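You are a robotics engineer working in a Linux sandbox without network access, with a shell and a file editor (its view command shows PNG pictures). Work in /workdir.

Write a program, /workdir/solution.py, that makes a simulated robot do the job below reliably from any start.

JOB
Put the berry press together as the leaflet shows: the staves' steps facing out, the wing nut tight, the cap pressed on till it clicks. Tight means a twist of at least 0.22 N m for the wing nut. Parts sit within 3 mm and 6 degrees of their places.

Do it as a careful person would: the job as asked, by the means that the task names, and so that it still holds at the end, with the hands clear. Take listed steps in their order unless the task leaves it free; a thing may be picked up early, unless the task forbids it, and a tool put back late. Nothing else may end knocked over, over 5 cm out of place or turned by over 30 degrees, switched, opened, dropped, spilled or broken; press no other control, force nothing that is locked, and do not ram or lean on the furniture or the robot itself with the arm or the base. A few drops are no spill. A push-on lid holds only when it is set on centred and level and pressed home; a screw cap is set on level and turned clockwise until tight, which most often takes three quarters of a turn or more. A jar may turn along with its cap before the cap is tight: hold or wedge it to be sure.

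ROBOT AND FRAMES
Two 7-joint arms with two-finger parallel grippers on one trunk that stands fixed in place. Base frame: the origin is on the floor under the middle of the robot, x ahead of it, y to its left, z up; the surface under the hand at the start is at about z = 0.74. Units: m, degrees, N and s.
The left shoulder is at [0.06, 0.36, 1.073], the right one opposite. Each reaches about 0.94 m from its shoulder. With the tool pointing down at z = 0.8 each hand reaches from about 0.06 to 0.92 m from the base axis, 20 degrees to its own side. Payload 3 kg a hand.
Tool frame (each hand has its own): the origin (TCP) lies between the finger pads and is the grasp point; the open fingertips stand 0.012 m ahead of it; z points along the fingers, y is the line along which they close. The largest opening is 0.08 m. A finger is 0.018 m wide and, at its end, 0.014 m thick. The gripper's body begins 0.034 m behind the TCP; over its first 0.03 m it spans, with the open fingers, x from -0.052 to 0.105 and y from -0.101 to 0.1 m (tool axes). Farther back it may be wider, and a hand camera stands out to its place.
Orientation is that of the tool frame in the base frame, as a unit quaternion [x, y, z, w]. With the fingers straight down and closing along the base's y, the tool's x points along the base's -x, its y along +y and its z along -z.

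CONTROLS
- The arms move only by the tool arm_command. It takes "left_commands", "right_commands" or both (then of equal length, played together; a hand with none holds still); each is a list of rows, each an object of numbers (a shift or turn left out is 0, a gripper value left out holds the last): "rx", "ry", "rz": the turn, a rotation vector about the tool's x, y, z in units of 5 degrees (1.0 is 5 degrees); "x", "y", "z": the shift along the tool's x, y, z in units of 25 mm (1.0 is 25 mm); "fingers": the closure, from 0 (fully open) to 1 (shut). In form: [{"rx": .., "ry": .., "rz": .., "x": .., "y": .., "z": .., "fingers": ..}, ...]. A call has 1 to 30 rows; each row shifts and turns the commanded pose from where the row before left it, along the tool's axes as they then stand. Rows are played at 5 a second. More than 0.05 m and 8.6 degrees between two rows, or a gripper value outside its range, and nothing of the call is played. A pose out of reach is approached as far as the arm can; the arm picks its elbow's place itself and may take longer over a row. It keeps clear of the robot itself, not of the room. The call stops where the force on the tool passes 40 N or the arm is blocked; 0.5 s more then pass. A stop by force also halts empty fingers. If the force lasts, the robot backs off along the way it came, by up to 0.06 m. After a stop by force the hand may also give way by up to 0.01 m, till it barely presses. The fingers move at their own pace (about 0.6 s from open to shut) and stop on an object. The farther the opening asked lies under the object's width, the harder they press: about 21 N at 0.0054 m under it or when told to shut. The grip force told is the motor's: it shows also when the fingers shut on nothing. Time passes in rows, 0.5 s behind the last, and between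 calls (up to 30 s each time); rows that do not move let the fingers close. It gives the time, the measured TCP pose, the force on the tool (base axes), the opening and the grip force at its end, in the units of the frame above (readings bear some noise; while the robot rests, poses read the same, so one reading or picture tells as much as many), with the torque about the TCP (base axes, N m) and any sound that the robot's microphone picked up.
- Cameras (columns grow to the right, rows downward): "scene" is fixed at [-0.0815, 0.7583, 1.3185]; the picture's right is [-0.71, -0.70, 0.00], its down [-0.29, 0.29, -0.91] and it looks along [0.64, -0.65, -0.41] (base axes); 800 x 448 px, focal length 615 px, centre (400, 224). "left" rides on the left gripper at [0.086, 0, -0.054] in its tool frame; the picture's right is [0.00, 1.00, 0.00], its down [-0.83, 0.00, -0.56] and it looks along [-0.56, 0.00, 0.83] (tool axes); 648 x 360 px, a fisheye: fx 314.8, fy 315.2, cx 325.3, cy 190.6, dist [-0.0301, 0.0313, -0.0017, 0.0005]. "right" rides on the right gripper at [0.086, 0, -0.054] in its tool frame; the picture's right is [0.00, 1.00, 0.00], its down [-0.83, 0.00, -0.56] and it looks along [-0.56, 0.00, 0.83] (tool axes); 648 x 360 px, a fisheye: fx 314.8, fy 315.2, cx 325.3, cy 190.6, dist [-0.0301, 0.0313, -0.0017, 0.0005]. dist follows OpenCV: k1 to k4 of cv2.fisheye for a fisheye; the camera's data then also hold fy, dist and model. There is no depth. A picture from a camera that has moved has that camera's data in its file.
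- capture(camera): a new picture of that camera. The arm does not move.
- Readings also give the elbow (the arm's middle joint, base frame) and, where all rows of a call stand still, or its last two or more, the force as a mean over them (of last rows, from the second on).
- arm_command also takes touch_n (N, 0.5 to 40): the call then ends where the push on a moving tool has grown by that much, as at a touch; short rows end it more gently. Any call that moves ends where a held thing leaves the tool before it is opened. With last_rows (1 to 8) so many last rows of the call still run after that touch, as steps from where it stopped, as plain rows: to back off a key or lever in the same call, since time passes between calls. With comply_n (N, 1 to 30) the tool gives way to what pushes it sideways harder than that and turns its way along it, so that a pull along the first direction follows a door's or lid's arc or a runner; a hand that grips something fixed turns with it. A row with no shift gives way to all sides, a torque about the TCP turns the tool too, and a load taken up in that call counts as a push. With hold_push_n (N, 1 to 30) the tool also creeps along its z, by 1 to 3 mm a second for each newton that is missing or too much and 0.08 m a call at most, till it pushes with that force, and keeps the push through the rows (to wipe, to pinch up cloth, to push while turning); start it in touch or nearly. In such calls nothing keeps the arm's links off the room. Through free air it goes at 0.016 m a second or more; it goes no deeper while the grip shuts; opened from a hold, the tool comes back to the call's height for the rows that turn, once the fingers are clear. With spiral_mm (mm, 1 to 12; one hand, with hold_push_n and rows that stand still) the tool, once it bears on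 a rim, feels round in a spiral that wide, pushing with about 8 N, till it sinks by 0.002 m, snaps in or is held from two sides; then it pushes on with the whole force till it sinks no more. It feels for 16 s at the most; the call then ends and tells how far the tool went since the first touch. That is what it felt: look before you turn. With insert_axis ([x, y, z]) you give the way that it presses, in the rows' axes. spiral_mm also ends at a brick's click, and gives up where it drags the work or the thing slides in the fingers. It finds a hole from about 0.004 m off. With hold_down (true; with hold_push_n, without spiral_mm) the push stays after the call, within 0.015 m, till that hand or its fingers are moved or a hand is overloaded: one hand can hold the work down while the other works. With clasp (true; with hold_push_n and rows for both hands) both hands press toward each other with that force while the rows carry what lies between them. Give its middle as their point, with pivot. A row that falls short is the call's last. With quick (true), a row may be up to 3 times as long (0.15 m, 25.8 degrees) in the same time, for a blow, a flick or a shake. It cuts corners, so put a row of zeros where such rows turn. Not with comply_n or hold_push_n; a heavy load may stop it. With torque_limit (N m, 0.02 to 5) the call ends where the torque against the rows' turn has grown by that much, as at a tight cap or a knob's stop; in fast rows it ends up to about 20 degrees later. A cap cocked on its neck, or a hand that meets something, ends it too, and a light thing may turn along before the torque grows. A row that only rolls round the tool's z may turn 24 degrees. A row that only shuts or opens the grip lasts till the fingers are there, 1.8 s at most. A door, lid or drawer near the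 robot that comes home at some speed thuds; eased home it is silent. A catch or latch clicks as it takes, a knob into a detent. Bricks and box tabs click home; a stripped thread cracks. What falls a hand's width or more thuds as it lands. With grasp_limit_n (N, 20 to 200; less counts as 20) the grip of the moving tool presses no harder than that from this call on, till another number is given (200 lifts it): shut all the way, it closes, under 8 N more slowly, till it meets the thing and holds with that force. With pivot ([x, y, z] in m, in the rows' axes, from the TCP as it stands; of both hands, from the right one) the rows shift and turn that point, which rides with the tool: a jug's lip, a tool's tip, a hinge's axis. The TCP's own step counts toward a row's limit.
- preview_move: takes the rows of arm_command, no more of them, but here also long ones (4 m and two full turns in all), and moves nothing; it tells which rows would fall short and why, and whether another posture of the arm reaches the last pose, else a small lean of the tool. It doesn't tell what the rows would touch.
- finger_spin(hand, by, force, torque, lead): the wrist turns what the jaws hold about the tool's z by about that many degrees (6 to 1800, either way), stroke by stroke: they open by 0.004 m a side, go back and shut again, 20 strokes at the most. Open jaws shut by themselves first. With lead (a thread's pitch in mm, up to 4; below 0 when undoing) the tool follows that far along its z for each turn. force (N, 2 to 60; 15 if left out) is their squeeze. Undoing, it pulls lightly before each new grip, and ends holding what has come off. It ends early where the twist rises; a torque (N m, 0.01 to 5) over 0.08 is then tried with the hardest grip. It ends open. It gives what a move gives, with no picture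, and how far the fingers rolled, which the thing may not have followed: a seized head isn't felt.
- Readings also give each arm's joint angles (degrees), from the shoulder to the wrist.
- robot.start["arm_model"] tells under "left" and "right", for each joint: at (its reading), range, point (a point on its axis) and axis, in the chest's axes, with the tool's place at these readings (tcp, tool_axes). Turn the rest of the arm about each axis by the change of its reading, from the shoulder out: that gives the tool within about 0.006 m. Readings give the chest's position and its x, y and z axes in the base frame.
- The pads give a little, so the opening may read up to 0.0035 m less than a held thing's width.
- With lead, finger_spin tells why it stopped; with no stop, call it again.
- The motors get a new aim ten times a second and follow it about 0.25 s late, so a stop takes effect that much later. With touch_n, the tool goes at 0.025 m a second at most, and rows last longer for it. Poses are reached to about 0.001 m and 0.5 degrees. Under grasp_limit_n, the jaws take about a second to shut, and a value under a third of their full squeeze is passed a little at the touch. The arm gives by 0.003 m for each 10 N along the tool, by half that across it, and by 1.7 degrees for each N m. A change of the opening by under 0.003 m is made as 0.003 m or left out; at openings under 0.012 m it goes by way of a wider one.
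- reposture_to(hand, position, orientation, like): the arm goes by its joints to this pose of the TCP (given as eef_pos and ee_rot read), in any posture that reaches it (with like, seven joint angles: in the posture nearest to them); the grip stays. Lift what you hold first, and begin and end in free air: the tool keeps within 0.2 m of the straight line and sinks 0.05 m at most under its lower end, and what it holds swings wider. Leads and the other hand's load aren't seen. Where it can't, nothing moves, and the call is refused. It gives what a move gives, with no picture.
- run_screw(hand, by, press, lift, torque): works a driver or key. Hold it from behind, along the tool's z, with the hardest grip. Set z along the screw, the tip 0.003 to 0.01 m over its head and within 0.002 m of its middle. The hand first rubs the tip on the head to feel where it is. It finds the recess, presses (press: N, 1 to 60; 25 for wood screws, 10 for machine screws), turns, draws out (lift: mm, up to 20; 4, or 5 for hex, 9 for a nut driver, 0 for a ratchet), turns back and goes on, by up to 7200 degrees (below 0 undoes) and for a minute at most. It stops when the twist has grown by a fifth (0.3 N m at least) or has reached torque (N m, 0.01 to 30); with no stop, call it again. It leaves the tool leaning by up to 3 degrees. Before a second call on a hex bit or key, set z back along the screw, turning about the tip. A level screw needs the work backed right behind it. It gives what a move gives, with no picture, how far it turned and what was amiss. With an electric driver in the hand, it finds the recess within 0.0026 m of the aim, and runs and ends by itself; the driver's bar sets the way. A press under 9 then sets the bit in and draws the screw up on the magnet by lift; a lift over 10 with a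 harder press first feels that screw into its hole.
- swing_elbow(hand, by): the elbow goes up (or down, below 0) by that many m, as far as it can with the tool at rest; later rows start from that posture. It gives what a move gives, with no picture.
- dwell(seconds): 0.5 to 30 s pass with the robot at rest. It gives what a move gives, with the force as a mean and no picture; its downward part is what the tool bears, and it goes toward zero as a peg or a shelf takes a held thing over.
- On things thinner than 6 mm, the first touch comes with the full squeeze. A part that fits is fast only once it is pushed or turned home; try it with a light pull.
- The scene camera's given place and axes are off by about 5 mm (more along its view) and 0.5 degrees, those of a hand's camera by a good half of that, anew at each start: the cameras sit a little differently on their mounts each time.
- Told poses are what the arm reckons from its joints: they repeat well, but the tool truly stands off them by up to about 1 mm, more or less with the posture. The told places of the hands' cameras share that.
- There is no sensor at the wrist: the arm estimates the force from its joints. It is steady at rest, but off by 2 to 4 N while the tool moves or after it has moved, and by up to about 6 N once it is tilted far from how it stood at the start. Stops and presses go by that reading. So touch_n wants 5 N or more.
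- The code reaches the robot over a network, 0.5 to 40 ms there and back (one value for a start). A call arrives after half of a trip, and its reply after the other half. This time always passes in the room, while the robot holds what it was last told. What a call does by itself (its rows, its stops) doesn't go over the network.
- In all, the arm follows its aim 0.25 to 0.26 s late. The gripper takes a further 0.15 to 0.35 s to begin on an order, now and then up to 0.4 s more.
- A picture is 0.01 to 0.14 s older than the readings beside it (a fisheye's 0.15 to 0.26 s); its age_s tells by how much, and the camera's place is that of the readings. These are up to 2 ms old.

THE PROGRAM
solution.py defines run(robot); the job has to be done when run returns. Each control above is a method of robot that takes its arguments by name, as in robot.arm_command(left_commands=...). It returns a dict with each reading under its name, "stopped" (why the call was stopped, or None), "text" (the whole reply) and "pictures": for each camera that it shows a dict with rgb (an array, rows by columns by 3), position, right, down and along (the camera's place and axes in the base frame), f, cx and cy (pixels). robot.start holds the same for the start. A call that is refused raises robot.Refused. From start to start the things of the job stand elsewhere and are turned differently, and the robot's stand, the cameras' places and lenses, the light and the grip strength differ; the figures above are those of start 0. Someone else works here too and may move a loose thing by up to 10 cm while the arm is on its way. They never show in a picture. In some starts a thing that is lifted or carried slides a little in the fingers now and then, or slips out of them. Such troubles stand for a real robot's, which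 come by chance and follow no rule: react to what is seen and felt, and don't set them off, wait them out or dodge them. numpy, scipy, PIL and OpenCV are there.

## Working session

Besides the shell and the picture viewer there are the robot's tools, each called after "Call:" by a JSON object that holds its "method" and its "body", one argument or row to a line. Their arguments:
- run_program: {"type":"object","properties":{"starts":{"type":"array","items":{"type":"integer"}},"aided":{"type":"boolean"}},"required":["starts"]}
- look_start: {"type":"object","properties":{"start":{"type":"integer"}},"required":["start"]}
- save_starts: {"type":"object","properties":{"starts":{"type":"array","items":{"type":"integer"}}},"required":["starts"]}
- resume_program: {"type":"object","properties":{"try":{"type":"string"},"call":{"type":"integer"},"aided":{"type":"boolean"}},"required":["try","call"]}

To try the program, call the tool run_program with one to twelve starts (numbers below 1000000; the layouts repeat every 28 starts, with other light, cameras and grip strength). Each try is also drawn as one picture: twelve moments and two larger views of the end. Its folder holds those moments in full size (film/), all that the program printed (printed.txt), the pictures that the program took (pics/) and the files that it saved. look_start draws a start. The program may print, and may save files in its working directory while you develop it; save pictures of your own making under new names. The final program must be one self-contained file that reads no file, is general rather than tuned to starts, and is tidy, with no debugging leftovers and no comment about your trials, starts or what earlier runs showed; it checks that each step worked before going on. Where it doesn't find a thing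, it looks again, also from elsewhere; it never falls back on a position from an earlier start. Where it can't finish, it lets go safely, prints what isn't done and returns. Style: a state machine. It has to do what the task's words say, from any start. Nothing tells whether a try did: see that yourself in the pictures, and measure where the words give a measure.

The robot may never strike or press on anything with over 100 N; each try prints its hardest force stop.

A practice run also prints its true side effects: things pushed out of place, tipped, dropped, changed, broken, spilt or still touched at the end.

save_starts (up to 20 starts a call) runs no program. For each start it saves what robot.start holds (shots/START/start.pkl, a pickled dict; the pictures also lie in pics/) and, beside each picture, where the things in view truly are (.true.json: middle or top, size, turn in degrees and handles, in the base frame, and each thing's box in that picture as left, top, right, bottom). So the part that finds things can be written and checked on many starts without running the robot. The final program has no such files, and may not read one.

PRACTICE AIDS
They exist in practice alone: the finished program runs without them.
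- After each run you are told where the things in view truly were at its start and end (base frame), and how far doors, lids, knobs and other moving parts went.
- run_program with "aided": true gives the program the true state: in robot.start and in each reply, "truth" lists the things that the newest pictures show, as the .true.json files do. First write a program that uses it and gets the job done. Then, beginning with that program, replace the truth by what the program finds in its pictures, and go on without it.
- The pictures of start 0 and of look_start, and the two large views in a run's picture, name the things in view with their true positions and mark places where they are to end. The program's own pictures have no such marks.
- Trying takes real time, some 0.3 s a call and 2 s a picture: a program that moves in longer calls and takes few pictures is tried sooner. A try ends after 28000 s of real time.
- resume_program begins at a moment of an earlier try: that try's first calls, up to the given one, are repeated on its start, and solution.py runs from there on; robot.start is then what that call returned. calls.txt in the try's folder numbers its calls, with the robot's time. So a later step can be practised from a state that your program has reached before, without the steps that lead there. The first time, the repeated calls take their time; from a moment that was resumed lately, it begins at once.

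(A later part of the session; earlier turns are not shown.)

Call:
{"method": "run_program", "body": {
  "starts": [200,201,202,203,204,205]
}}

```text
start 200: the program ran to its end; ended at 1042 s after 422 calls; force stops 0; side effects: none; picture: runs/039_start200/film.png
truly, at the start (base frame, m): socket ring middle [0.589, -0.239, 0.752], turned -82.0 degrees; oak stave middle [0.415, 0.127, 0.787], turned 61.0 degrees; oak stave middle [0.685, 0.115, 0.787], turned -8.0 degrees; oak stave middle [0.834, 0.247, 0.787], turned -126.0 degrees; oak stave middle [0.792, 0.058, 0.787], turned -159.0 degrees; oak stave middle [0.746, 0.103, 0.787], turned -157.0 degrees; oak stave middle [0.832, -0.018, 0.787], turned 161.0 degrees; oak stave middle [0.907, 0.353, 0.787], turned 37.0 degrees; oak stave middle [0.414, 0.268, 0.787], turned -163.0 degrees; top hoop middle [0.905, -0.383, 0.749], turned 27.0 degrees; pressing plate middle [0.586, 0.224, 0.766], turned -20.0 degrees; spacer block middle [0.828, 0.167, 0.752], turned -1.0 degrees; spacer block middle [0.618, 0.387, 0.752], turned 159.0 degrees; thrust washer middle [0.56, -0.085, 0.744], turned -150.0 degrees; wing nut middle [0.448, -0.308, 0.75], turned 127.0 degrees; spindle cap middle [0.702, -0.444, 0.749], turned 74.0 degrees
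truly, at the end (base frame, m): socket ring middle [0.68, 0.0, 0.787], turned -45.0 degrees; oak stave middle [0.625, 0.0, 0.826], turned -180.0 degrees; oak stave middle [0.641, -0.04, 0.826], turned -135.0 degrees; oak stave middle [0.736, 0.001, 0.826], turned 0.0 degrees; oak stave middle [0.681, -0.056, 0.826], turned -89.0 degrees; oak stave middle [0.68, 0.055, 0.827], turned 90.0 degrees; oak stave middle [0.641, 0.039, 0.827], turned 135.0 degrees; oak stave middle [0.72, -0.039, 0.826], turned -45.0 degrees; oak stave middle [0.719, 0.039, 0.827], turned 46.0 degrees; top hoop middle [0.68, -0.002, 0.861], turned 90.0 degrees; pressing plate middle [0.68, 0.001, 0.809], turned -38.0 degrees; spacer block middle [0.68, 0.0, 0.847], turned -31.0 degrees; spacer block middle [0.68, 0.0, 0.871], turned 129.0 degrees; thrust washer middle [0.68, -0.001, 0.887], turned -135.0 degrees; wing nut middle [0.68, 0.0, 0.901], turned 70.0 degrees; spindle cap middle [0.68, 0.0, 0.922], turned 87.0 degrees
grasp: the fingers didn't close on the socket ring
The press is together.

start 201: the program ran to its end; ended at 1507 s after 617 calls; force stops 0; side effects: none; picture: runs/039_start201/film.png
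truly, at the start (base frame, m): socket ring middle [0.611, -0.181, 0.752], turned 179.0 degrees; oak stave middle [0.552, 0.197, 0.787], turned 172.0 degrees; oak stave middle [0.797, 0.144, 0.787], turned 170.0 degrees; oak stave middle [0.64, 0.392, 0.787], turned 26.0 degrees; oak stave middle [0.53, 0.422, 0.787], turned 128.0 degrees; oak stave middle [0.636, 0.221, 0.787], turned -119.0 degrees; oak stave middle [0.822, 0.305, 0.787], turned 21.0 degrees; oak stave middle [0.564, 0.104, 0.787], turned 151.0 degrees; oak stave middle [0.81, 0.416, 0.787], turned -31.0 degrees; top hoop middle [0.792, -0.222, 0.749], turned 178.0 degrees; pressing plate middle [0.473, 0.088, 0.766], turned -19.0 degrees; spacer block middle [0.674, 0.486, 0.752], turned 52.0 degrees; spacer block middle [0.573, 0.338, 0.752], turned -108.0 degrees; thrust washer middle [0.645, -0.44, 0.744], turned -129.0 degrees; wing nut middle [0.775, -0.383, 0.75], turned -49.0 degrees; spindle cap middle [0.685, -0.355, 0.749], turned 156.0 degrees
truly, at the end (base frame, m): socket ring middle [0.68, 0.049, 0.787], turned -90.0 degrees; oak stave middle [0.681, 0.105, 0.826], turned 90.0 degrees; oak stave middle [0.625, 0.05, 0.826], turned -180.0 degrees; oak stave middle [0.735, 0.049, 0.826], turned 0.0 degrees; oak stave middle [0.641, 0.01, 0.826], turned -135.0 degrees; oak stave middle [0.719, 0.089, 0.826], turned 45.0 degrees; oak stave middle [0.68, -0.006, 0.826], turned -90.0 degrees; oak stave middle [0.641, 0.089, 0.826], turned 135.0 degrees; oak stave middle [0.719, 0.01, 0.826], turned -45.0 degrees; top hoop middle [0.679, 0.05, 0.861], turned -90.0 degrees; pressing plate middle [0.679, 0.05, 0.809], turned -14.0 degrees; spacer block middle [0.68, 0.05, 0.871],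 turned 12.0 degrees; spacer block middle [0.68, 0.05, 0.847], turned -138.0 degrees; thrust washer middle [0.68, 0.05, 0.887], turned -93.0 degrees; wing nut middle [0.68, 0.05, 0.901], turned -106.0 degrees; spindle cap middle [0.68, 0.05, 0.922], turned -174.0 degrees
carry: the part slipped out of the fingers
carry: the part slipped out of the fingers
The press is together.

start 202: the program ran to its end; ended at 1024 s after 417 calls; force stops 0; side effects: none; picture: runs/039_start202/film.png
truly, at the start (base frame, m): socket ring middle [0.634, -0.221, 0.752], turned -97.0 degrees; oak stave middle [0.528, 0.018, 0.787], turned 159.0 degrees; oak stave middle [0.785, -0.006, 0.787], turned 111.0 degrees; oak stave middle [0.777, 0.088, 0.787], turned -144.0 degrees; oak stave middle [0.833, 0.268, 0.787], turned 66.0 degrees; oak stave middle [0.499, 0.331, 0.787], turned -67.0 degrees; oak stave middle [0.74, 0.381, 0.787], turned -167.0 degrees; oak stave middle [0.621, 0.391, 0.787], turned 56.0 degrees; oak stave middle [0.522, -0.157, 0.787], turned -70.0 degrees; top hoop middle [0.85, -0.385, 0.749], turned 81.0 degrees; pressing plate middle [0.537, 0.143, 0.766], turned -104.0 degrees; spacer block middle [0.643, 0.123, 0.752], turned -104.0 degrees; spacer block middle [0.924, 0.274, 0.752], turned -38.0 degrees; thrust washer middle [0.629, -0.365, 0.744], turned -2.0 degrees; wing nut middle [0.486, -0.297, 0.75], turned -53.0 degrees; spindle cap middle [0.658, -0.476, 0.749], turned -32.0 degrees
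truly, at the end (base frame, m): socket ring middle [0.68, -0.05, 0.787], turned 0.0 degrees; oak stave middle [0.64, -0.011, 0.826], turned 135.0 degrees; oak stave middle [0.68, 0.006, 0.826], turned 90.0 degrees; oak stave middle [0.624, -0.05, 0.826], turned -180.0 degrees; oak stave middle [0.735, -0.05, 0.826], turned 0.0 degrees; oak stave middle [0.719, -0.09, 0.826], turned -45.0 degrees; oak stave middle [0.719, -0.011, 0.826], turned 45.0 degrees; oak stave middle [0.68, -0.105, 0.826], turned -90.0 degrees; oak stave middle [0.64, -0.089, 0.826], turned -135.0 degrees; top hoop middle [0.679, -0.05, 0.861], turned 89.0 degrees; pressing plate middle [0.68, -0.05, 0.809], turned -120.0 degrees; spacer block middle [0.681, -0.05, 0.871], turned -74.0 degrees; spacer block middle [0.681, -0.05, 0.847], turned -90.0 degrees; thrust washer middle [0.68, -0.049, 0.887], turned 30.0 degrees; wing nut middle [0.68, -0.05, 0.901], turned -117.0 degrees; spindle cap middle [0.68, -0.05, 0.922], turned 15.0 degrees
carry: the part slipped out of the fingers
The press is together.

start 203: the program ran to its end; ended at 976 s after 391 calls; force stops 0; side effects: none; picture: runs/039_start203/film.png
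truly, at the start (base frame, m): socket ring middle [0.716, -0.18, 0.752], turned -121.0 degrees; oak stave middle [0.561, 0.022, 0.787], turned -35.0 degrees; oak stave middle [0.804, 0.067, 0.787], turned 27.0 degrees; oak stave middle [0.594, -0.125, 0.787], turned -144.0 degrees; oak stave middle [0.494, 0.059, 0.787], turned -88.0 degrees; oak stave middle [0.657, 0.139, 0.787], turned -163.0 degrees; oak stave middle [0.851, 0.18, 0.787], turned 6.0 degrees; oak stave middle [0.644, 0.444, 0.787], turned 172.0 degrees; oak stave middle [0.72, 0.119, 0.787], turned 164.0 degrees; top hoop middle [0.851, -0.4, 0.749], turned -85.0 degrees; pressing plate middle [0.541, 0.184, 0.766], turned -58.0 degrees; spacer block middle [0.781, 0.502, 0.752], turned 162.0 degrees; spacer block middle [0.94, 0.388, 0.752], turned 99.0 degrees; thrust washer middle [0.542, -0.381, 0.744], turned 102.0 degrees; wing nut middle [0.52, -0.113, 0.75], turned -154.0 degrees; spindle cap middle [0.678, -0.324, 0.749], turned 71.0 degrees
truly, at the end (base frame, m): socket ring middle [0.68, -0.001, 0.787], turned 90.0 degrees; oak stave middle [0.719, -0.04, 0.826], turned -45.0 degrees; oak stave middle [0.625, -0.001, 0.826], turned -180.0 degrees; oak stave middle [0.641, -0.04, 0.826], turned -135.0 degrees; oak stave middle [0.719, 0.039, 0.826], turned 45.0 degrees; oak stave middle [0.68, 0.055, 0.826], turned 90.0 degrees; oak stave middle [0.735, -0.001, 0.826], turned 0.0 degrees; oak stave middle [0.64, 0.039, 0.826], turned 135.0 degrees; oak stave middle [0.68, -0.056, 0.826], turned -90.0 degrees; top hoop middle [0.68, 0.0, 0.861], turned 89.0 degrees; pressing plate middle [0.68, 0.0, 0.809], turned -73.0 degrees; spacer block middle [0.68, -0.001, 0.871], turned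 134.0 degrees; spacer block middle [0.679, 0.0, 0.847], turned 25.0 degrees; thrust washer middle [0.68, 0.0, 0.887], turned 103.0 degrees; wing nut middle [0.68, 0.0, 0.901], turned -105.0 degrees; spindle cap middle [0.68, 0.0, 0.922], turned 102.0 degrees
The press is together.

start 204: the program ran to its end; ended at 1315 s after 550 calls; force stops 0; side effects: none; picture: runs/039_start204/film.png
truly, at the start (base frame, m): socket ring middle [0.492, -0.224, 0.752], turned 84.0 degrees; oak stave middle [0.632, 0.062, 0.787], turned 99.0 degrees; oak stave middle [0.658, 0.337, 0.787], turned 175.0 degrees; oak stave middle [0.514, 0.003, 0.787], turned 134.0 degrees; oak stave middle [0.482, 0.064, 0.787], turned 177.0 degrees; oak stave middle [0.837, 0.059, 0.787], turned -155.0 degrees; oak stave middle [0.633, 0.115, 0.787], turned -173.0 degrees; oak stave middle [0.913, 0.257, 0.787], turned 55.0 degrees; oak stave middle [0.632, 0.406, 0.787], turned 141.0 degrees; top hoop middle [0.718, -0.301, 0.749], turned -119.0 degrees; pressing plate middle [0.505, 0.315, 0.766], turned 83.0 degrees; spacer block middle [0.83, 0.134, 0.752], turned -26.0 degrees; spacer block middle [0.611, 0.249, 0.752], turned 111.0 degrees; thrust washer middle [0.819, -0.092, 0.744], turned 32.0 degrees; wing nut middle [0.752, -0.462, 0.75], turned 102.0 degrees; spindle cap middle [0.453, -0.386, 0.749], turned 100.0 degrees
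truly, at the end (base frame, m): socket ring middle [0.679, -0.05, 0.787], turned 135.0 degrees; oak stave middle [0.624, -0.051, 0.827], turned -180.0 degrees; oak stave middle [0.641, -0.011, 0.827], turned 135.0 degrees; oak stave middle [0.718, -0.011, 0.826], turned 45.0 degrees; oak stave middle [0.679, 0.005, 0.826], turned 90.0 degrees; oak stave middle [0.64, -0.09, 0.826], turned -135.0 degrees; oak stave middle [0.68, -0.106, 0.826], turned -90.0 degrees; oak stave middle [0.735, -0.05, 0.826], turned 0.0 degrees; oak stave middle [0.719, -0.089, 0.826], turned -45.0 degrees; top hoop middle [0.681, -0.051, 0.861], turned -90.0 degrees; pressing plate middle [0.681, -0.051, 0.809], turned 61.0 degrees; spacer block middle [0.68, -0.049, 0.847], turned -86.0 degrees; spacer block middle [0.68, -0.051, 0.871], turned 98.0 degrees; thrust washer middle [0.681, -0.05, 0.887], turned -43.0 degrees; wing nut middle [0.68, -0.05, 0.901], turned -175.0 degrees; spindle cap middle [0.68, -0.05, 0.924], turned 99.0 degrees
insert: the stave has slid too far in the fingers
carry: the part slipped out of the fingers
The press is together.

start 205: the program ran to its end; ended at 927 s after 379 calls; force stops 0; side effects: none; picture: runs/039_start205/film.png
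truly, at the start (base frame, m): socket ring middle [0.5, -0.1, 0.752], turned 144.0 degrees; oak stave middle [0.888, 0.334, 0.787], turned 48.0 degrees; oak stave middle [0.771, 0.03, 0.787], turned -141.0 degrees; oak stave middle [0.715, 0.05, 0.787], turned -110.0 degrees; oak stave middle [0.632, -0.198, 0.787], turned 42.0 degrees; oak stave middle [0.746, 0.353, 0.787], turned -64.0 degrees; oak stave middle [0.893, 0.236, 0.787], turned -140.0 degrees; oak stave middle [0.612, 0.115, 0.787], turned 31.0 degrees; oak stave middle [0.714, -0.15, 0.787], turned 112.0 degrees; top hoop middle [0.705, -0.314, 0.749], turned 12.0 degrees; pressing plate middle [0.516, 0.083, 0.766], turned 17.0 degrees; spacer block middle [0.639, 0.22, 0.752], turned -80.0 degrees; spacer block middle [0.557, 0.302, 0.752], turned 43.0 degrees; thrust washer middle [0.741, -0.441, 0.744], turned 163.0 degrees; wing nut middle [0.556, -0.44, 0.75], turned -60.0 degrees; spindle cap middle [0.541, -0.523, 0.749], turned -141.0 degrees
truly, at the end (base frame, m): socket ring middle [0.68, -0.05, 0.787], turned 134.0 degrees; oak stave middle [0.719, -0.089, 0.826], turned -45.0 degrees; oak stave middle [0.641, -0.011, 0.827], turned 134.0 degrees; oak stave middle [0.68, -0.105, 0.826], turned -91.0 degrees; oak stave middle [0.735, -0.05, 0.826], turned -1.0 degrees; oak stave middle [0.624, -0.05, 0.826], turned 179.0 degrees; oak stave middle [0.64, -0.089, 0.827], turned -136.0 degrees; oak stave middle [0.72, -0.011, 0.827], turned 44.0 degrees; oak stave middle [0.68, 0.005, 0.827], turned 90.0 degrees; top hoop middle [0.681, -0.051, 0.861], turned 90.0 degrees; pressing plate middle [0.68, -0.051, 0.809], turned 30.0 degrees; spacer block middle [0.679, -0.05, 0.871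], turned -110.0 degrees; spacer block middle [0.68, -0.05, 0.847], turned 2.0 degrees; thrust washer middle [0.68, -0.051, 0.887], turned 179.0 degrees; wing nut middle [0.68, -0.05, 0.901], turned -129.0 degrees; spindle cap middle [0.68, -0.05, 0.922], turned -93.0 degrees
The press is together.
```

```bash
cd /workdir; ls; wc -l solution.py; md5sum solution.py; ls runs | tail -20
```

```text
__pycache__
build.sh
cal30.pkl
camlib.py
cases.py
col.pkl
col1.py
dev.py
devwrap.py
ed.py
ex.py
ex2.py
ex3.py
ex4.py
flip.py
g1.py
g2.py
geo.py
lib.py
m1.py
m2.py
m3.py
m4.py
m5.pkl
m5b.pkl
m5c.pkl
mont.py
nut_exp.py
o.png
o1.txt
o2.txt
pics
rec.py
replay.py
res.py
runs
sab.py
sab2.py
shots
solution.py
src
src_024
src_027
src_028
src_030
src_032
src_038
start0
t1.py
t10.py
t11.py
t12.py
t13.py
t14.py
t15.py
t16.py
t17.py
t18.py
t19.py
t2.py
t20.py
t20_027_start31.pkl
t20_027_start37.pkl
t21.py
t22.py
t23.py
t24.py
t25.py
t26.py
t26_new_a.pkl
t26_new_b.pkl
t26_old_a.pkl
t26_old_b.pkl
t27.py
t28.py
t29.py
t3.py
t30.py
t31.py
t32.py
t33.py
t34.py
t35.py
t36.py
t37.py
t38.py
t39.py
t4.py
t40.py
t41.py
t5.py
t6.py
t7.py
t8.py
t9.py
tl.py
v1.py
v2.py
v3.py
v4.py
v5.py
v6.py
v7.py
v8.py
v9.py
w1.py
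w10.py
w11.py
w12.py
w2.py
w3.py
w4.py
w5.py
w6.py
w7.py
w8.py
w9.py
wont.py
world30.pkl
world32.pkl
world34.pkl
world36.pkl
world38.pkl
world40.pkl
world42.pkl
world44.pkl
world49.pkl
world50.pkl
world52.pkl
world55.pkl
2035 solution.py
560e72b38870b85bdbc36539bdac1e61  solution.py
031_start92
031_start96
032_start114
032_start115
032_start116
032_start117
032_start118
032_start119
033_start85
034_start118
035_start117
036_start85
037_start92
038_start116
039_start200
039_start201
039_start202
039_start203
039_start204
039_start205
```

Call:
{"method": "run_program", "body": {
  "starts": [206,207,208,209,210,211]
}}

```text
start 206: the program ran to its end; ended at 1051 s after 424 calls; force stops 0; side effects: none; picture: runs/040_start206/film.png
truly, at the start (base frame, m): socket ring middle [0.439, -0.005, 0.752], turned -116.0 degrees; oak stave middle [0.623, 0.165, 0.787], turned 123.0 degrees; oak stave middle [0.807, 0.283, 0.787], turned 10.0 degrees; oak stave middle [0.637, 0.477, 0.787], turned -23.0 degrees; oak stave middle [0.559, 0.087, 0.787], turned -106.0 degrees; oak stave middle [0.889, 0.392, 0.787], turned 164.0 degrees; oak stave middle [0.808, 0.122, 0.787], turned -132.0 degrees; oak stave middle [0.762, -0.054, 0.787], turned -13.0 degrees; oak stave middle [0.831, 0.002, 0.787], turned -115.0 degrees; top hoop middle [0.828, -0.255, 0.749], turned -11.0 degrees; pressing plate middle [0.603, 0.341, 0.766], turned -5.0 degrees; spacer block middle [0.412, 0.288, 0.752], turned -72.0 degrees; spacer block middle [0.743, 0.485, 0.752], turned 33.0 degrees; thrust washer middle [0.571, -0.3, 0.744], turned -121.0 degrees; wing nut middle [0.489, -0.266, 0.75], turned -76.0 degrees; spindle cap middle [0.425, -0.376, 0.749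], turned -54.0 degrees
truly, at the end (base frame, m): socket ring middle [0.68, 0.05, 0.787], turned -89.0 degrees; oak stave middle [0.718, 0.089, 0.826], turned 46.0 degrees; oak stave middle [0.642, 0.01, 0.826], turned -134.0 degrees; oak stave middle [0.624, 0.048, 0.826], turned -179.0 degrees; oak stave middle [0.735, 0.051, 0.826], turned 1.0 degrees; oak stave middle [0.641, 0.088, 0.827], turned 136.0 degrees; oak stave middle [0.72, 0.011, 0.827], turned -44.0 degrees; oak stave middle [0.679, 0.104, 0.827], turned 91.0 degrees; oak stave middle [0.681, -0.006, 0.826], turned -89.0 degrees; top hoop middle [0.681, 0.048, 0.861], turned 90.0 degrees; pressing plate middle [0.68, 0.05, 0.809], turned -45.0 degrees; spacer block middle [0.68, 0.05, 0.847], turned -143.0 degrees; spacer block middle [0.68, 0.049, 0.871], turned -7.0 degrees; thrust washer middle [0.681, 0.049, 0.887], turned -106.0 degrees; wing nut middle [0.68, 0.05, 0.901], turned -110.0 degrees; spindle cap middle [0.68, 0.05, 0.922], turned 51.0 degrees
grasp: the fingers didn't close on the top hoop
The press is together.

start 207: the program ran to its end; ended at 957 s after 371 calls; force stops 0; side effects: none; picture: runs/040_start207/film.png
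truly, at the start (base frame, m): socket ring middle [0.447, -0.206, 0.752], turned -173.0 degrees; oak stave middle [0.845, 0.314, 0.787], turned -24.0 degrees; oak stave middle [0.572, 0.312, 0.787], turned 86.0 degrees; oak stave middle [0.791, -0.04, 0.787], turned -3.0 degrees; oak stave middle [0.558, 0.257, 0.787], turned 137.0 degrees; oak stave middle [0.838, 0.101, 0.787], turned 115.0 degrees; oak stave middle [0.464, -0.062, 0.787], turned 74.0 degrees; oak stave middle [0.706, 0.351, 0.787], turned -139.0 degrees; oak stave middle [0.647, 0.284, 0.787], turned -85.0 degrees; top hoop middle [0.486, -0.596, 0.749], turned 92.0 degrees; pressing plate middle [0.46, 0.105, 0.766], turned 103.0 degrees; spacer block middle [0.553, -0.028, 0.752], turned -63.0 degrees; spacer block middle [0.626, 0.164, 0.752], turned -21.0 degrees; thrust washer middle [0.704, -0.336, 0.744], turned -142.0 degrees; wing nut middle [0.652, -0.272, 0.75], turned 178.0 degrees; spindle cap middle [0.775, -0.436, 0.749], turned -70.0 degrees
truly, at the end (base frame, m): socket ring middle [0.68, -0.1, 0.787], turned -90.0 degrees; oak stave middle [0.625, -0.1, 0.826], turned -180.0 degrees; oak stave middle [0.641, -0.06, 0.826], turned 135.0 degrees; oak stave middle [0.735, -0.1, 0.827], turned 0.0 degrees; oak stave middle [0.68, -0.155, 0.826], turned -90.0 degrees; oak stave middle [0.68, -0.044, 0.826], turned 90.0 degrees; oak stave middle [0.719, -0.139, 0.826], turned -45.0 degrees; oak stave middle [0.641, -0.139, 0.827], turned -135.0 degrees; oak stave middle [0.719, -0.061, 0.827], turned 45.0 degrees; top hoop middle [0.679, -0.101, 0.861], turned 91.0 degrees; pressing plate middle [0.68, -0.1, 0.809], turned 108.0 degrees; spacer block middle [0.68, -0.1, 0.847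], turned -77.0 degrees; spacer block middle [0.68, -0.1, 0.871], turned -45.0 degrees; thrust washer middle [0.68, -0.1, 0.887], turned -112.0 degrees; wing nut middle [0.68, -0.1, 0.901], turned -160.0 degrees; spindle cap middle [0.68, -0.1, 0.922], turned -56.0 degrees
The press is together.

start 208: the program ran to its end; ended at 1337 s after 524 calls; force stops 0; side effects: none; picture: runs/040_start208/film.png
truly, at the start (base frame, m): socket ring middle [0.635, -0.147, 0.752], turned -2.0 degrees; oak stave middle [0.826, 0.117, 0.745], turned 1.0 degrees; oak stave middle [0.733, 0.143, 0.787], turned -141.0 degrees; oak stave middle [0.472, 0.088, 0.787], turned -5.0 degrees; oak stave middle [0.774, -0.086, 0.787], turned -172.0 degrees; oak stave middle [0.563, 0.337, 0.787], turned 86.0 degrees; oak stave middle [0.416, 0.225, 0.787], turned 61.0 degrees; oak stave middle [0.536, 0.02, 0.787], turned 95.0 degrees; oak stave middle [0.826, 0.358, 0.787], turned -154.0 degrees; top hoop middle [0.909, -0.319, 0.749], turned -154.0 degrees; pressing plate middle [0.584, 0.168, 0.766], turned 30.0 degrees; spacer block middle [0.901, 0.387, 0.752], turned 42.0 degrees; spacer block middle [0.563, 0.402, 0.752], turned 56.0 degrees; thrust washer middle [0.472, -0.269, 0.744], turned 144.0 degrees; wing nut middle [0.409, -0.026, 0.75], turned -178.0 degrees; spindle cap middle [0.585, -0.281, 0.749], turned -39.0 degrees
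truly, at the end (base frame, m): socket ring middle [0.68, 0.05, 0.787], turned 180.0 degrees; oak stave middle [0.681, -0.006, 0.827], turned -90.0 degrees; oak stave middle [0.625, 0.05, 0.827], turned 180.0 degrees; oak stave middle [0.719, 0.01, 0.826], turned -45.0 degrees; oak stave middle [0.641, 0.01, 0.827], turned -135.0 degrees; oak stave middle [0.72, 0.089, 0.826], turned 45.0 degrees; oak stave middle [0.736, 0.049, 0.826], turned 0.0 degrees; oak stave middle [0.681, 0.105, 0.826], turned 90.0 degrees; oak stave middle [0.641, 0.089, 0.826], turned 135.0 degrees; top hoop middle [0.681, 0.05, 0.861], turned -91.0 degrees; pressing plate middle [0.68, 0.049, 0.809], turned 30.0 degrees; spacer block middle [0.68, 0.05, 0.847], turned -15.0 degrees; spacer block middle [0.68, 0.051, 0.871], turned 28.0 degrees; thrust washer middle [0.68, 0.05, 0.887], turned 159.0 degrees; wing nut middle [0.68, 0.05, 0.901], turned -78.0 degrees; spindle cap middle [0.68, 0.05, 0.922], turned -6.0 degrees
The press is together.

start 209: the program ran to its end; ended at 1104 s after 436 calls; force stops 0; side effects: none; picture: runs/040_start209/film.png
truly, at the start (base frame, m): socket ring middle [0.581, -0.369, 0.752], turned -46.0 degrees; oak stave middle [0.676, 0.39, 0.787], turned -114.0 degrees; oak stave middle [0.88, 0.278, 0.787], turned -159.0 degrees; oak stave middle [0.564, -0.011, 0.787], turned -167.0 degrees; oak stave middle [0.635, 0.199, 0.787], turned -161.0 degrees; oak stave middle [0.658, 0.342, 0.787], turned -26.0 degrees; oak stave middle [0.801, 0.321, 0.787], turned 2.0 degrees; oak stave middle [0.807, -0.191, 0.787], turned 44.0 degrees; oak stave middle [0.622, 0.035, 0.787], turned 83.0 degrees; top hoop middle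 [0.939, -0.372, 0.749], turned 170.0 degrees; pressing plate middle [0.45, -0.085, 0.766], turned 170.0 degrees; spacer block middle [0.554, 0.184, 0.752], turned -76.0 degrees; spacer block middle [0.57, 0.325, 0.752], turned -61.0 degrees; thrust washer middle [0.606, -0.544, 0.744], turned 171.0 degrees; wing nut middle [0.77, -0.559, 0.75], turned -152.0 degrees; spindle cap middle [0.6, -0.224, 0.749], turned -124.0 degrees
truly, at the end (base frame, m): socket ring middle [0.68, -0.1, 0.787], turned 0.0 degrees; oak stave middle [0.641, -0.061, 0.826], turned 135.0 degrees; oak stave middle [0.68, -0.045, 0.826], turned 90.0 degrees; oak stave middle [0.68, -0.156, 0.826], turned -90.0 degrees; oak stave middle [0.641, -0.14, 0.826], turned -135.0 degrees; oak stave middle [0.72, -0.139, 0.826], turned -45.0 degrees; oak stave middle [0.625, -0.101, 0.826], turned -180.0 degrees; oak stave middle [0.735, -0.1, 0.826], turned 0.0 degrees; oak stave middle [0.719, -0.061, 0.826], turned 45.0 degrees; top hoop middle [0.68, -0.1, 0.861], turned 89.0 degrees; pressing plate middle [0.68, -0.1, 0.809], turned 150.0 degrees; spacer block middle [0.68, -0.101, 0.871], turned -91.0 degrees; spacer block middle [0.68, -0.1, 0.847], turned -102.0 degrees; thrust washer middle [0.68, -0.101, 0.887], turned -148.0 degrees; wing nut middle [0.68, -0.1, 0.901], turned -113.0 degrees; spindle cap middle [0.68, -0.1, 0.922], turned -125.0 degrees
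reach_down: the hand met something over the spacer
The press is together.

start 210: the program ran to its end; ended at 1072 s after 436 calls; force stops 0; side effects: none; picture: runs/040_start210/film.png
truly, at the start (base frame, m): socket ring middle [0.552, -0.203, 0.752], turned -144.0 degrees; oak stave middle [0.712, 0.463, 0.787], turned -3.0 degrees; oak stave middle [0.892, 0.281, 0.787], turned 176.0 degrees; oak stave middle [0.783, 0.403, 0.787], turned 49.0 degrees; oak stave middle [0.532, -0.057, 0.787], turned -4.0 degrees; oak stave middle [0.793, 0.038, 0.787], turned 65.0 degrees; oak stave middle [0.907, 0.349, 0.787], turned 74.0 degrees; oak stave middle [0.857, -0.102, 0.787], turned -56.0 degrees; oak stave middle [0.69, -0.184, 0.787], turned 12.0 degrees; top hoop middle [0.834, -0.351, 0.749], turned -172.0 degrees; pressing plate middle [0.525, 0.269, 0.766], turned -124.0 degrees; spacer block middle [0.635, 0.194, 0.752], turned 19.0 degrees; spacer block middle [0.654, 0.325, 0.752], turned 22.0 degrees; thrust washer middle [0.704, -0.517, 0.744], turned -75.0 degrees; wing nut middle [0.671, -0.432, 0.75], turned 27.0 degrees; spindle cap middle [0.643, -0.352, 0.749], turned -82.0 degrees
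truly, at the end (base frame, m): socket ring middle [0.73, -0.05, 0.787], turned -134.0 degrees; oak stave middle [0.785, -0.049, 0.826], turned 1.0 degrees; oak stave middle [0.674, -0.051, 0.827], turned -179.0 degrees; oak stave middle [0.69, -0.011, 0.827], turned 136.0 degrees; oak stave middle [0.731, -0.106, 0.826], turned -89.0 degrees; oak stave middle [0.729, 0.005, 0.826], turned 90.0 degrees; oak stave middle [0.768, -0.01, 0.826], turned 46.0 degrees; oak stave middle [0.691, -0.09, 0.826], turned -134.0 degrees; oak stave middle [0.769, -0.089, 0.826], turned -44.0 degrees; top hoop middle [0.731, -0.05, 0.861], turned -90.0 degrees; pressing plate middle [0.731, -0.05, 0.809], turned -122.0 degrees; spacer block middle [0.73, -0.051, 0.847], turned 23.0 degrees; spacer block middle [0.731, -0.051, 0.871], turned -19.0 degrees; thrust washer middle [0.73, -0.05, 0.887], turned -30.0 degrees; wing nut middle [0.73, -0.05, 0.901], turned 64.0 degrees; spindle cap middle [0.73, -0.05, 0.922], turned -51.0 degrees
The press is together.

start 211: the program ran to its end; ended at 1155 s after 472 calls; force stops 0; side effects: none; picture: runs/040_start211/film.png
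truly, at the start (base frame, m): socket ring middle [0.435, -0.201, 0.752], turned -84.0 degrees; oak stave middle [0.656, 0.295, 0.787], turned 152.0 degrees; oak stave middle [0.719, 0.179, 0.787], turned 17.0 degrees; oak stave middle [0.549, 0.217, 0.787], turned -157.0 degrees; oak stave middle [0.611, 0.296, 0.787], turned -42.0 degrees; oak stave middle [0.829, 0.449, 0.787], turned -16.0 degrees; oak stave middle [0.812, -0.046, 0.787], turned 17.0 degrees; oak stave middle [0.843, 0.312, 0.787], turned -168.0 degrees; oak stave middle [0.639, 0.208, 0.787], turned -176.0 degrees; top hoop middle [0.891, -0.275, 0.749], turned 155.0 degrees; pressing plate middle [0.576, 0.427, 0.766], turned -5.0 degrees; spacer block middle [0.755, 0.527, 0.752], turned -138.0 degrees; spacer block middle [0.432, 0.229, 0.752], turned -26.0 degrees; thrust washer middle [0.707, -0.438, 0.744], turned 30.0 degrees; wing nut middle [0.637, -0.29, 0.75], turned 7.0 degrees; spindle cap middle [0.688, -0.165, 0.749], turned -134.0 degrees
truly, at the end (base frame, m): socket ring middle [0.68, 0.05, 0.787], turned -45.0 degrees; oak stave middle [0.72, 0.089, 0.826], turned 45.0 degrees; oak stave middle [0.736, 0.05, 0.826], turned 0.0 degrees; oak stave middle [0.642, 0.089, 0.826], turned 136.0 degrees; oak stave middle [0.642, 0.01, 0.826], turned -135.0 degrees; oak stave middle [0.72, 0.01, 0.826], turned -45.0 degrees; oak stave middle [0.681, 0.105, 0.827], turned 90.0 degrees; oak stave middle [0.625, 0.05, 0.826], turned 180.0 degrees; oak stave middle [0.68, -0.006, 0.826], turned -90.0 degrees; top hoop middle [0.68, 0.05, 0.861], turned -90.0 degrees; pressing plate middle [0.68, 0.05, 0.809], turned -39.0 degrees; spacer block middle [0.679, 0.05, 0.871], turned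 -168.0 degrees; spacer block middle [0.68, 0.05, 0.847], turned -56.0 degrees; thrust washer middle [0.68, 0.05, 0.887], turned 45.0 degrees; wing nut middle [0.68, 0.05, 0.901], turned 146.0 degrees; spindle cap middle [0.68, 0.05, 0.922], turned -88.0 degrees
carry: the part slipped out of the fingers
carry: the part slipped out of the fingers
The press is together.
```

```bash
cd /workdir; md5sum solution.py; ls runs/040_start211 runs/040_start211/film; cat runs/040_start211/printed.txt; grep -n -i "thud\|crack\|click" runs/040_start211/calls.txt | head -20
```

```text
560e72b38870b85bdbc36539bdac1e61  solution.py
runs/040_start211:
calls.txt
film
film.png
pics
printed.txt
solution.py

runs/040_start211/film:
00_0s.png
01_38s.png
02_64s.png
03_142s.png
04_186s.png
05_260s.png
06_329s.png
07_488s.png
08_609s.png
09_853s.png
10_1004s.png
11_1155s.png
carry: the part slipped out of the fingers
carry: the part slipped out of the fingers
The press is together.
```

View /workdir/runs/040_start211/film.png

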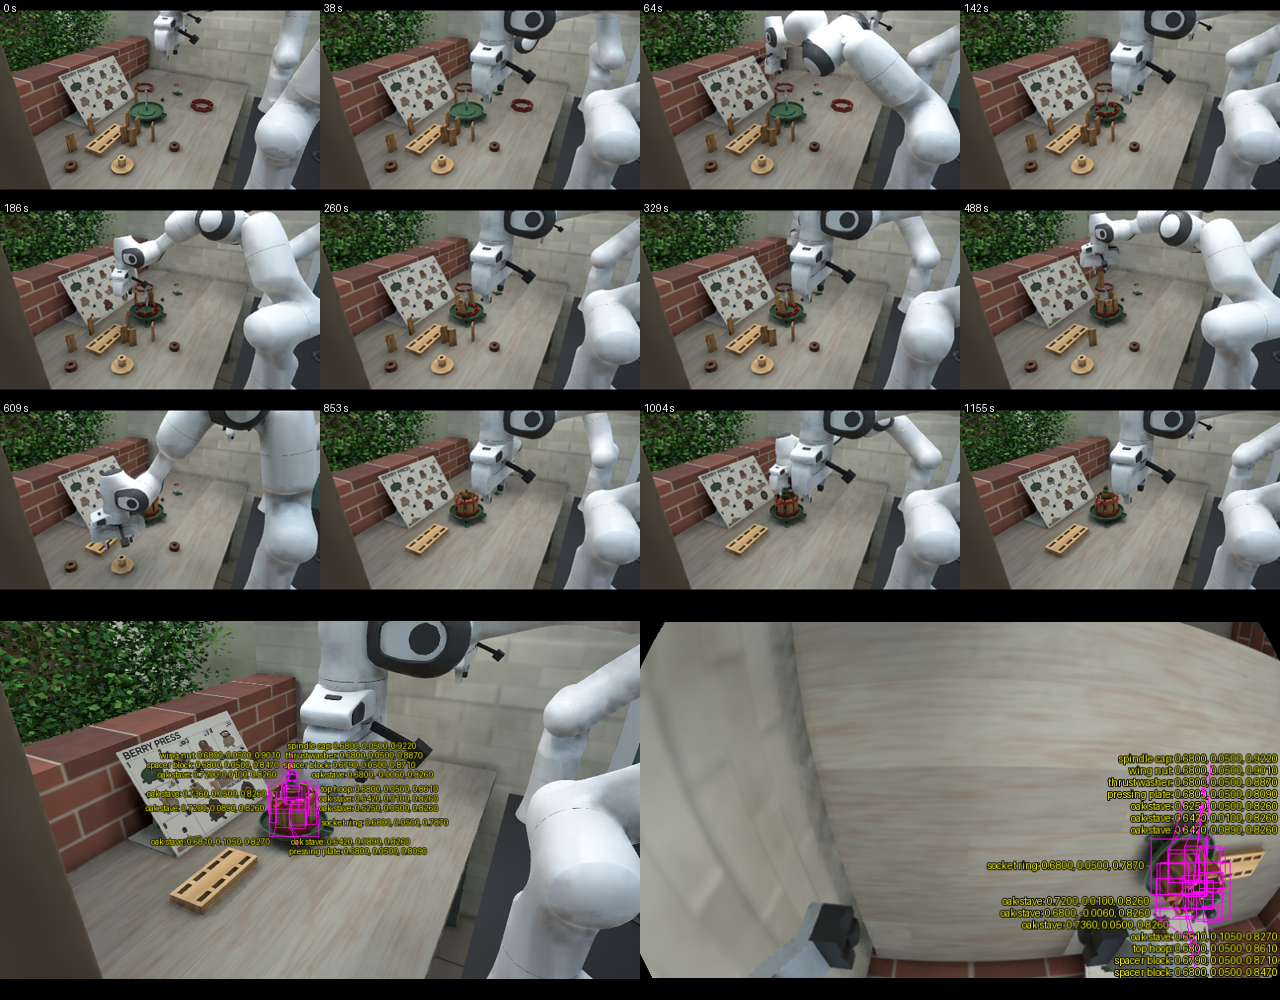

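```bash
cd /workdir; tail -45 runs/040_start211/calls.txt | cut -c1-260; echo; grep -n "def \|TIGHT\|click" solution.py | sed -n 1,260p | grep -n -i "tight\|click\|cap\|nut"
```

```text
428 1058.2 s arm_command
429 1059.1 s arm_command
430 1059.1 s capture
431 1064.7 s arm_command
432 1066.6 s arm_command
433 1073.1 s arm_command
434 1078.2 s arm_command
435 1079.3 s arm_command
436 1079.3 s capture
437 1085.0 s arm_command
438 1086.6 s arm_command
439 1093.9 s arm_command
440 1095.6 s arm_command
441 1096.7 s arm_command
442 1096.7 s capture
443 1097.9 s arm_command
444 1099.5 s arm_command
445 1100.6 s arm_command
446 1101.8 s arm_command
447 1103.5 s arm_command
448 1111.4 s arm_command
449 1112.5 s arm_command
450 1112.5 s capture
451 1118.8 s arm_command
452 1119.9 s arm_command
453 1123.2 s arm_command
454 1123.2 s capture
455 1125.6 s arm_command
456 1125.6 s capture
457 1128.6 s arm_command
458 1128.6 s capture
459 1130.0 s arm_command
460 1131.7 s arm_command
461 1131.7 s capture
462 1134.1 s arm_command
463 1135.2 s arm_command
464 1136.7 s arm_command
465 1140.5 s arm_command
466 1142.8 s arm_command
467 1144.1 s arm_command
468 1146.1 s arm_command
469 1148.6 s arm_command
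470 1149.9 s arm_command
471 1154.1 s arm_command
472 1155.4 s arm_command

96:907:TIGHTEST = 2.2 * MM  # the least room that is planned for
118:1161:def crowding(gap, tightest=TIGHTEST):
119:1162:    return 3 * np.exp((TIGHTEST - gap) / (3 * MM)) if gap >= tightest else np.inf
121:1169:def pick_crowding(room, arm, tool, opening, lead=0.0, tightest=TIGHTEST):
122:1181:def release_rise(room, tool, opening, drops, tightest=TIGHTEST):
123:1190:    return rises[gaps >= min(gaps[0] - 0.1 * MM, TIGHTEST)][-1], min(costs)
125:1196:    possible = pointing_down(tools) & (Room([]).clearance(raised(tools, goal.drops[1]), grip.opening) > TIGHTEST)
142:1325:                        and others.clearance(path_between(tool, end, step=0.015), 0.0).min() > TIGHTEST):
168:1567:NUT_TIGHT_Z = TABLE_Z + 151 * MM
170:1583:        self.stalled = self.tight = self.clicked = False
172:1598:        undone += ["wing nut not tight"] * (not self.tight) + ["cap not clicked home"] * (not self.clicked)
185:1717:                    seat[2, 3] = np.clip(thing.where[2, 3], NUT_TIGHT_Z, seat[2, 3])
195:1780:            return self.finish if self.clicked else self.press_cap
209:1937:    def see_nut(self, yaws):
210:1946:    def straddle_nut(self):
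211:1955:    def turn_nut(self):
212:1961:        gap, point = nut.where[2, 3] - NUT_TIGHT_Z, apply(nut.where, WINGS)
213:1982:    def press_cap(self):
214:1983:        """Presses the cap with the shut fingertips, harder each time, till it clicks."""
215:1991:            self.clicked = bool(re.search("snap|click", str(arm.reading.get("heard"))))
216:1993:            if self.clicked:
217:1996:        raise Mishap("the cap didn't click")
```

```bash
cd /workdir; python3 - <<'E'
from PIL import Image
import glob
ims=[]
for d in sorted(glob.glob('runs/039_start*')+glob.glob('runs/040_start*')):
    f=sorted(glob.glob(d+'/film/*.png'))[-1]
    im=Image.open(f); print(d,f,im.size)
    w,h=im.size
    ims.append(im.crop((int(w*.30),int(h*.30),int(w*.62),int(h*.72))).resize((384,282),Image.LANCZOS))
M=Image.new('RGB',(384*4,282*3))
for i,im in enumerate(ims): M.paste(im,((i%4)*384,(i//4)*282))
M.save('ends_final.png')
E
```

```text
runs/039_start200 runs/039_start200/film/11_1042s.png (640, 400)
runs/039_start201 runs/039_start201/film/11_1507s.png (640, 400)
runs/039_start202 runs/039_start202/film/11_1024s.png (640, 400)
runs/039_start203 runs/039_start203/film/11_976s.png (640, 400)
runs/039_start204 runs/039_start204/film/11_1315s.png (640, 400)
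runs/039_start205 runs/039_start205/film/11_927s.png (640, 400)
runs/040_start206 runs/040_start206/film/11_1051s.png (640, 400)
runs/040_start207 runs/040_start207/film/11_957s.png (640, 400)
runs/040_start208 runs/040_start208/film/11_1337s.png (640, 400)
runs/040_start209 runs/040_start209/film/11_1104s.png (640, 400)
runs/040_start210 runs/040_start210/film/11_1072s.png (640, 400)
runs/040_start211 runs/040_start211/film/11_1155s.png (640, 400)
```

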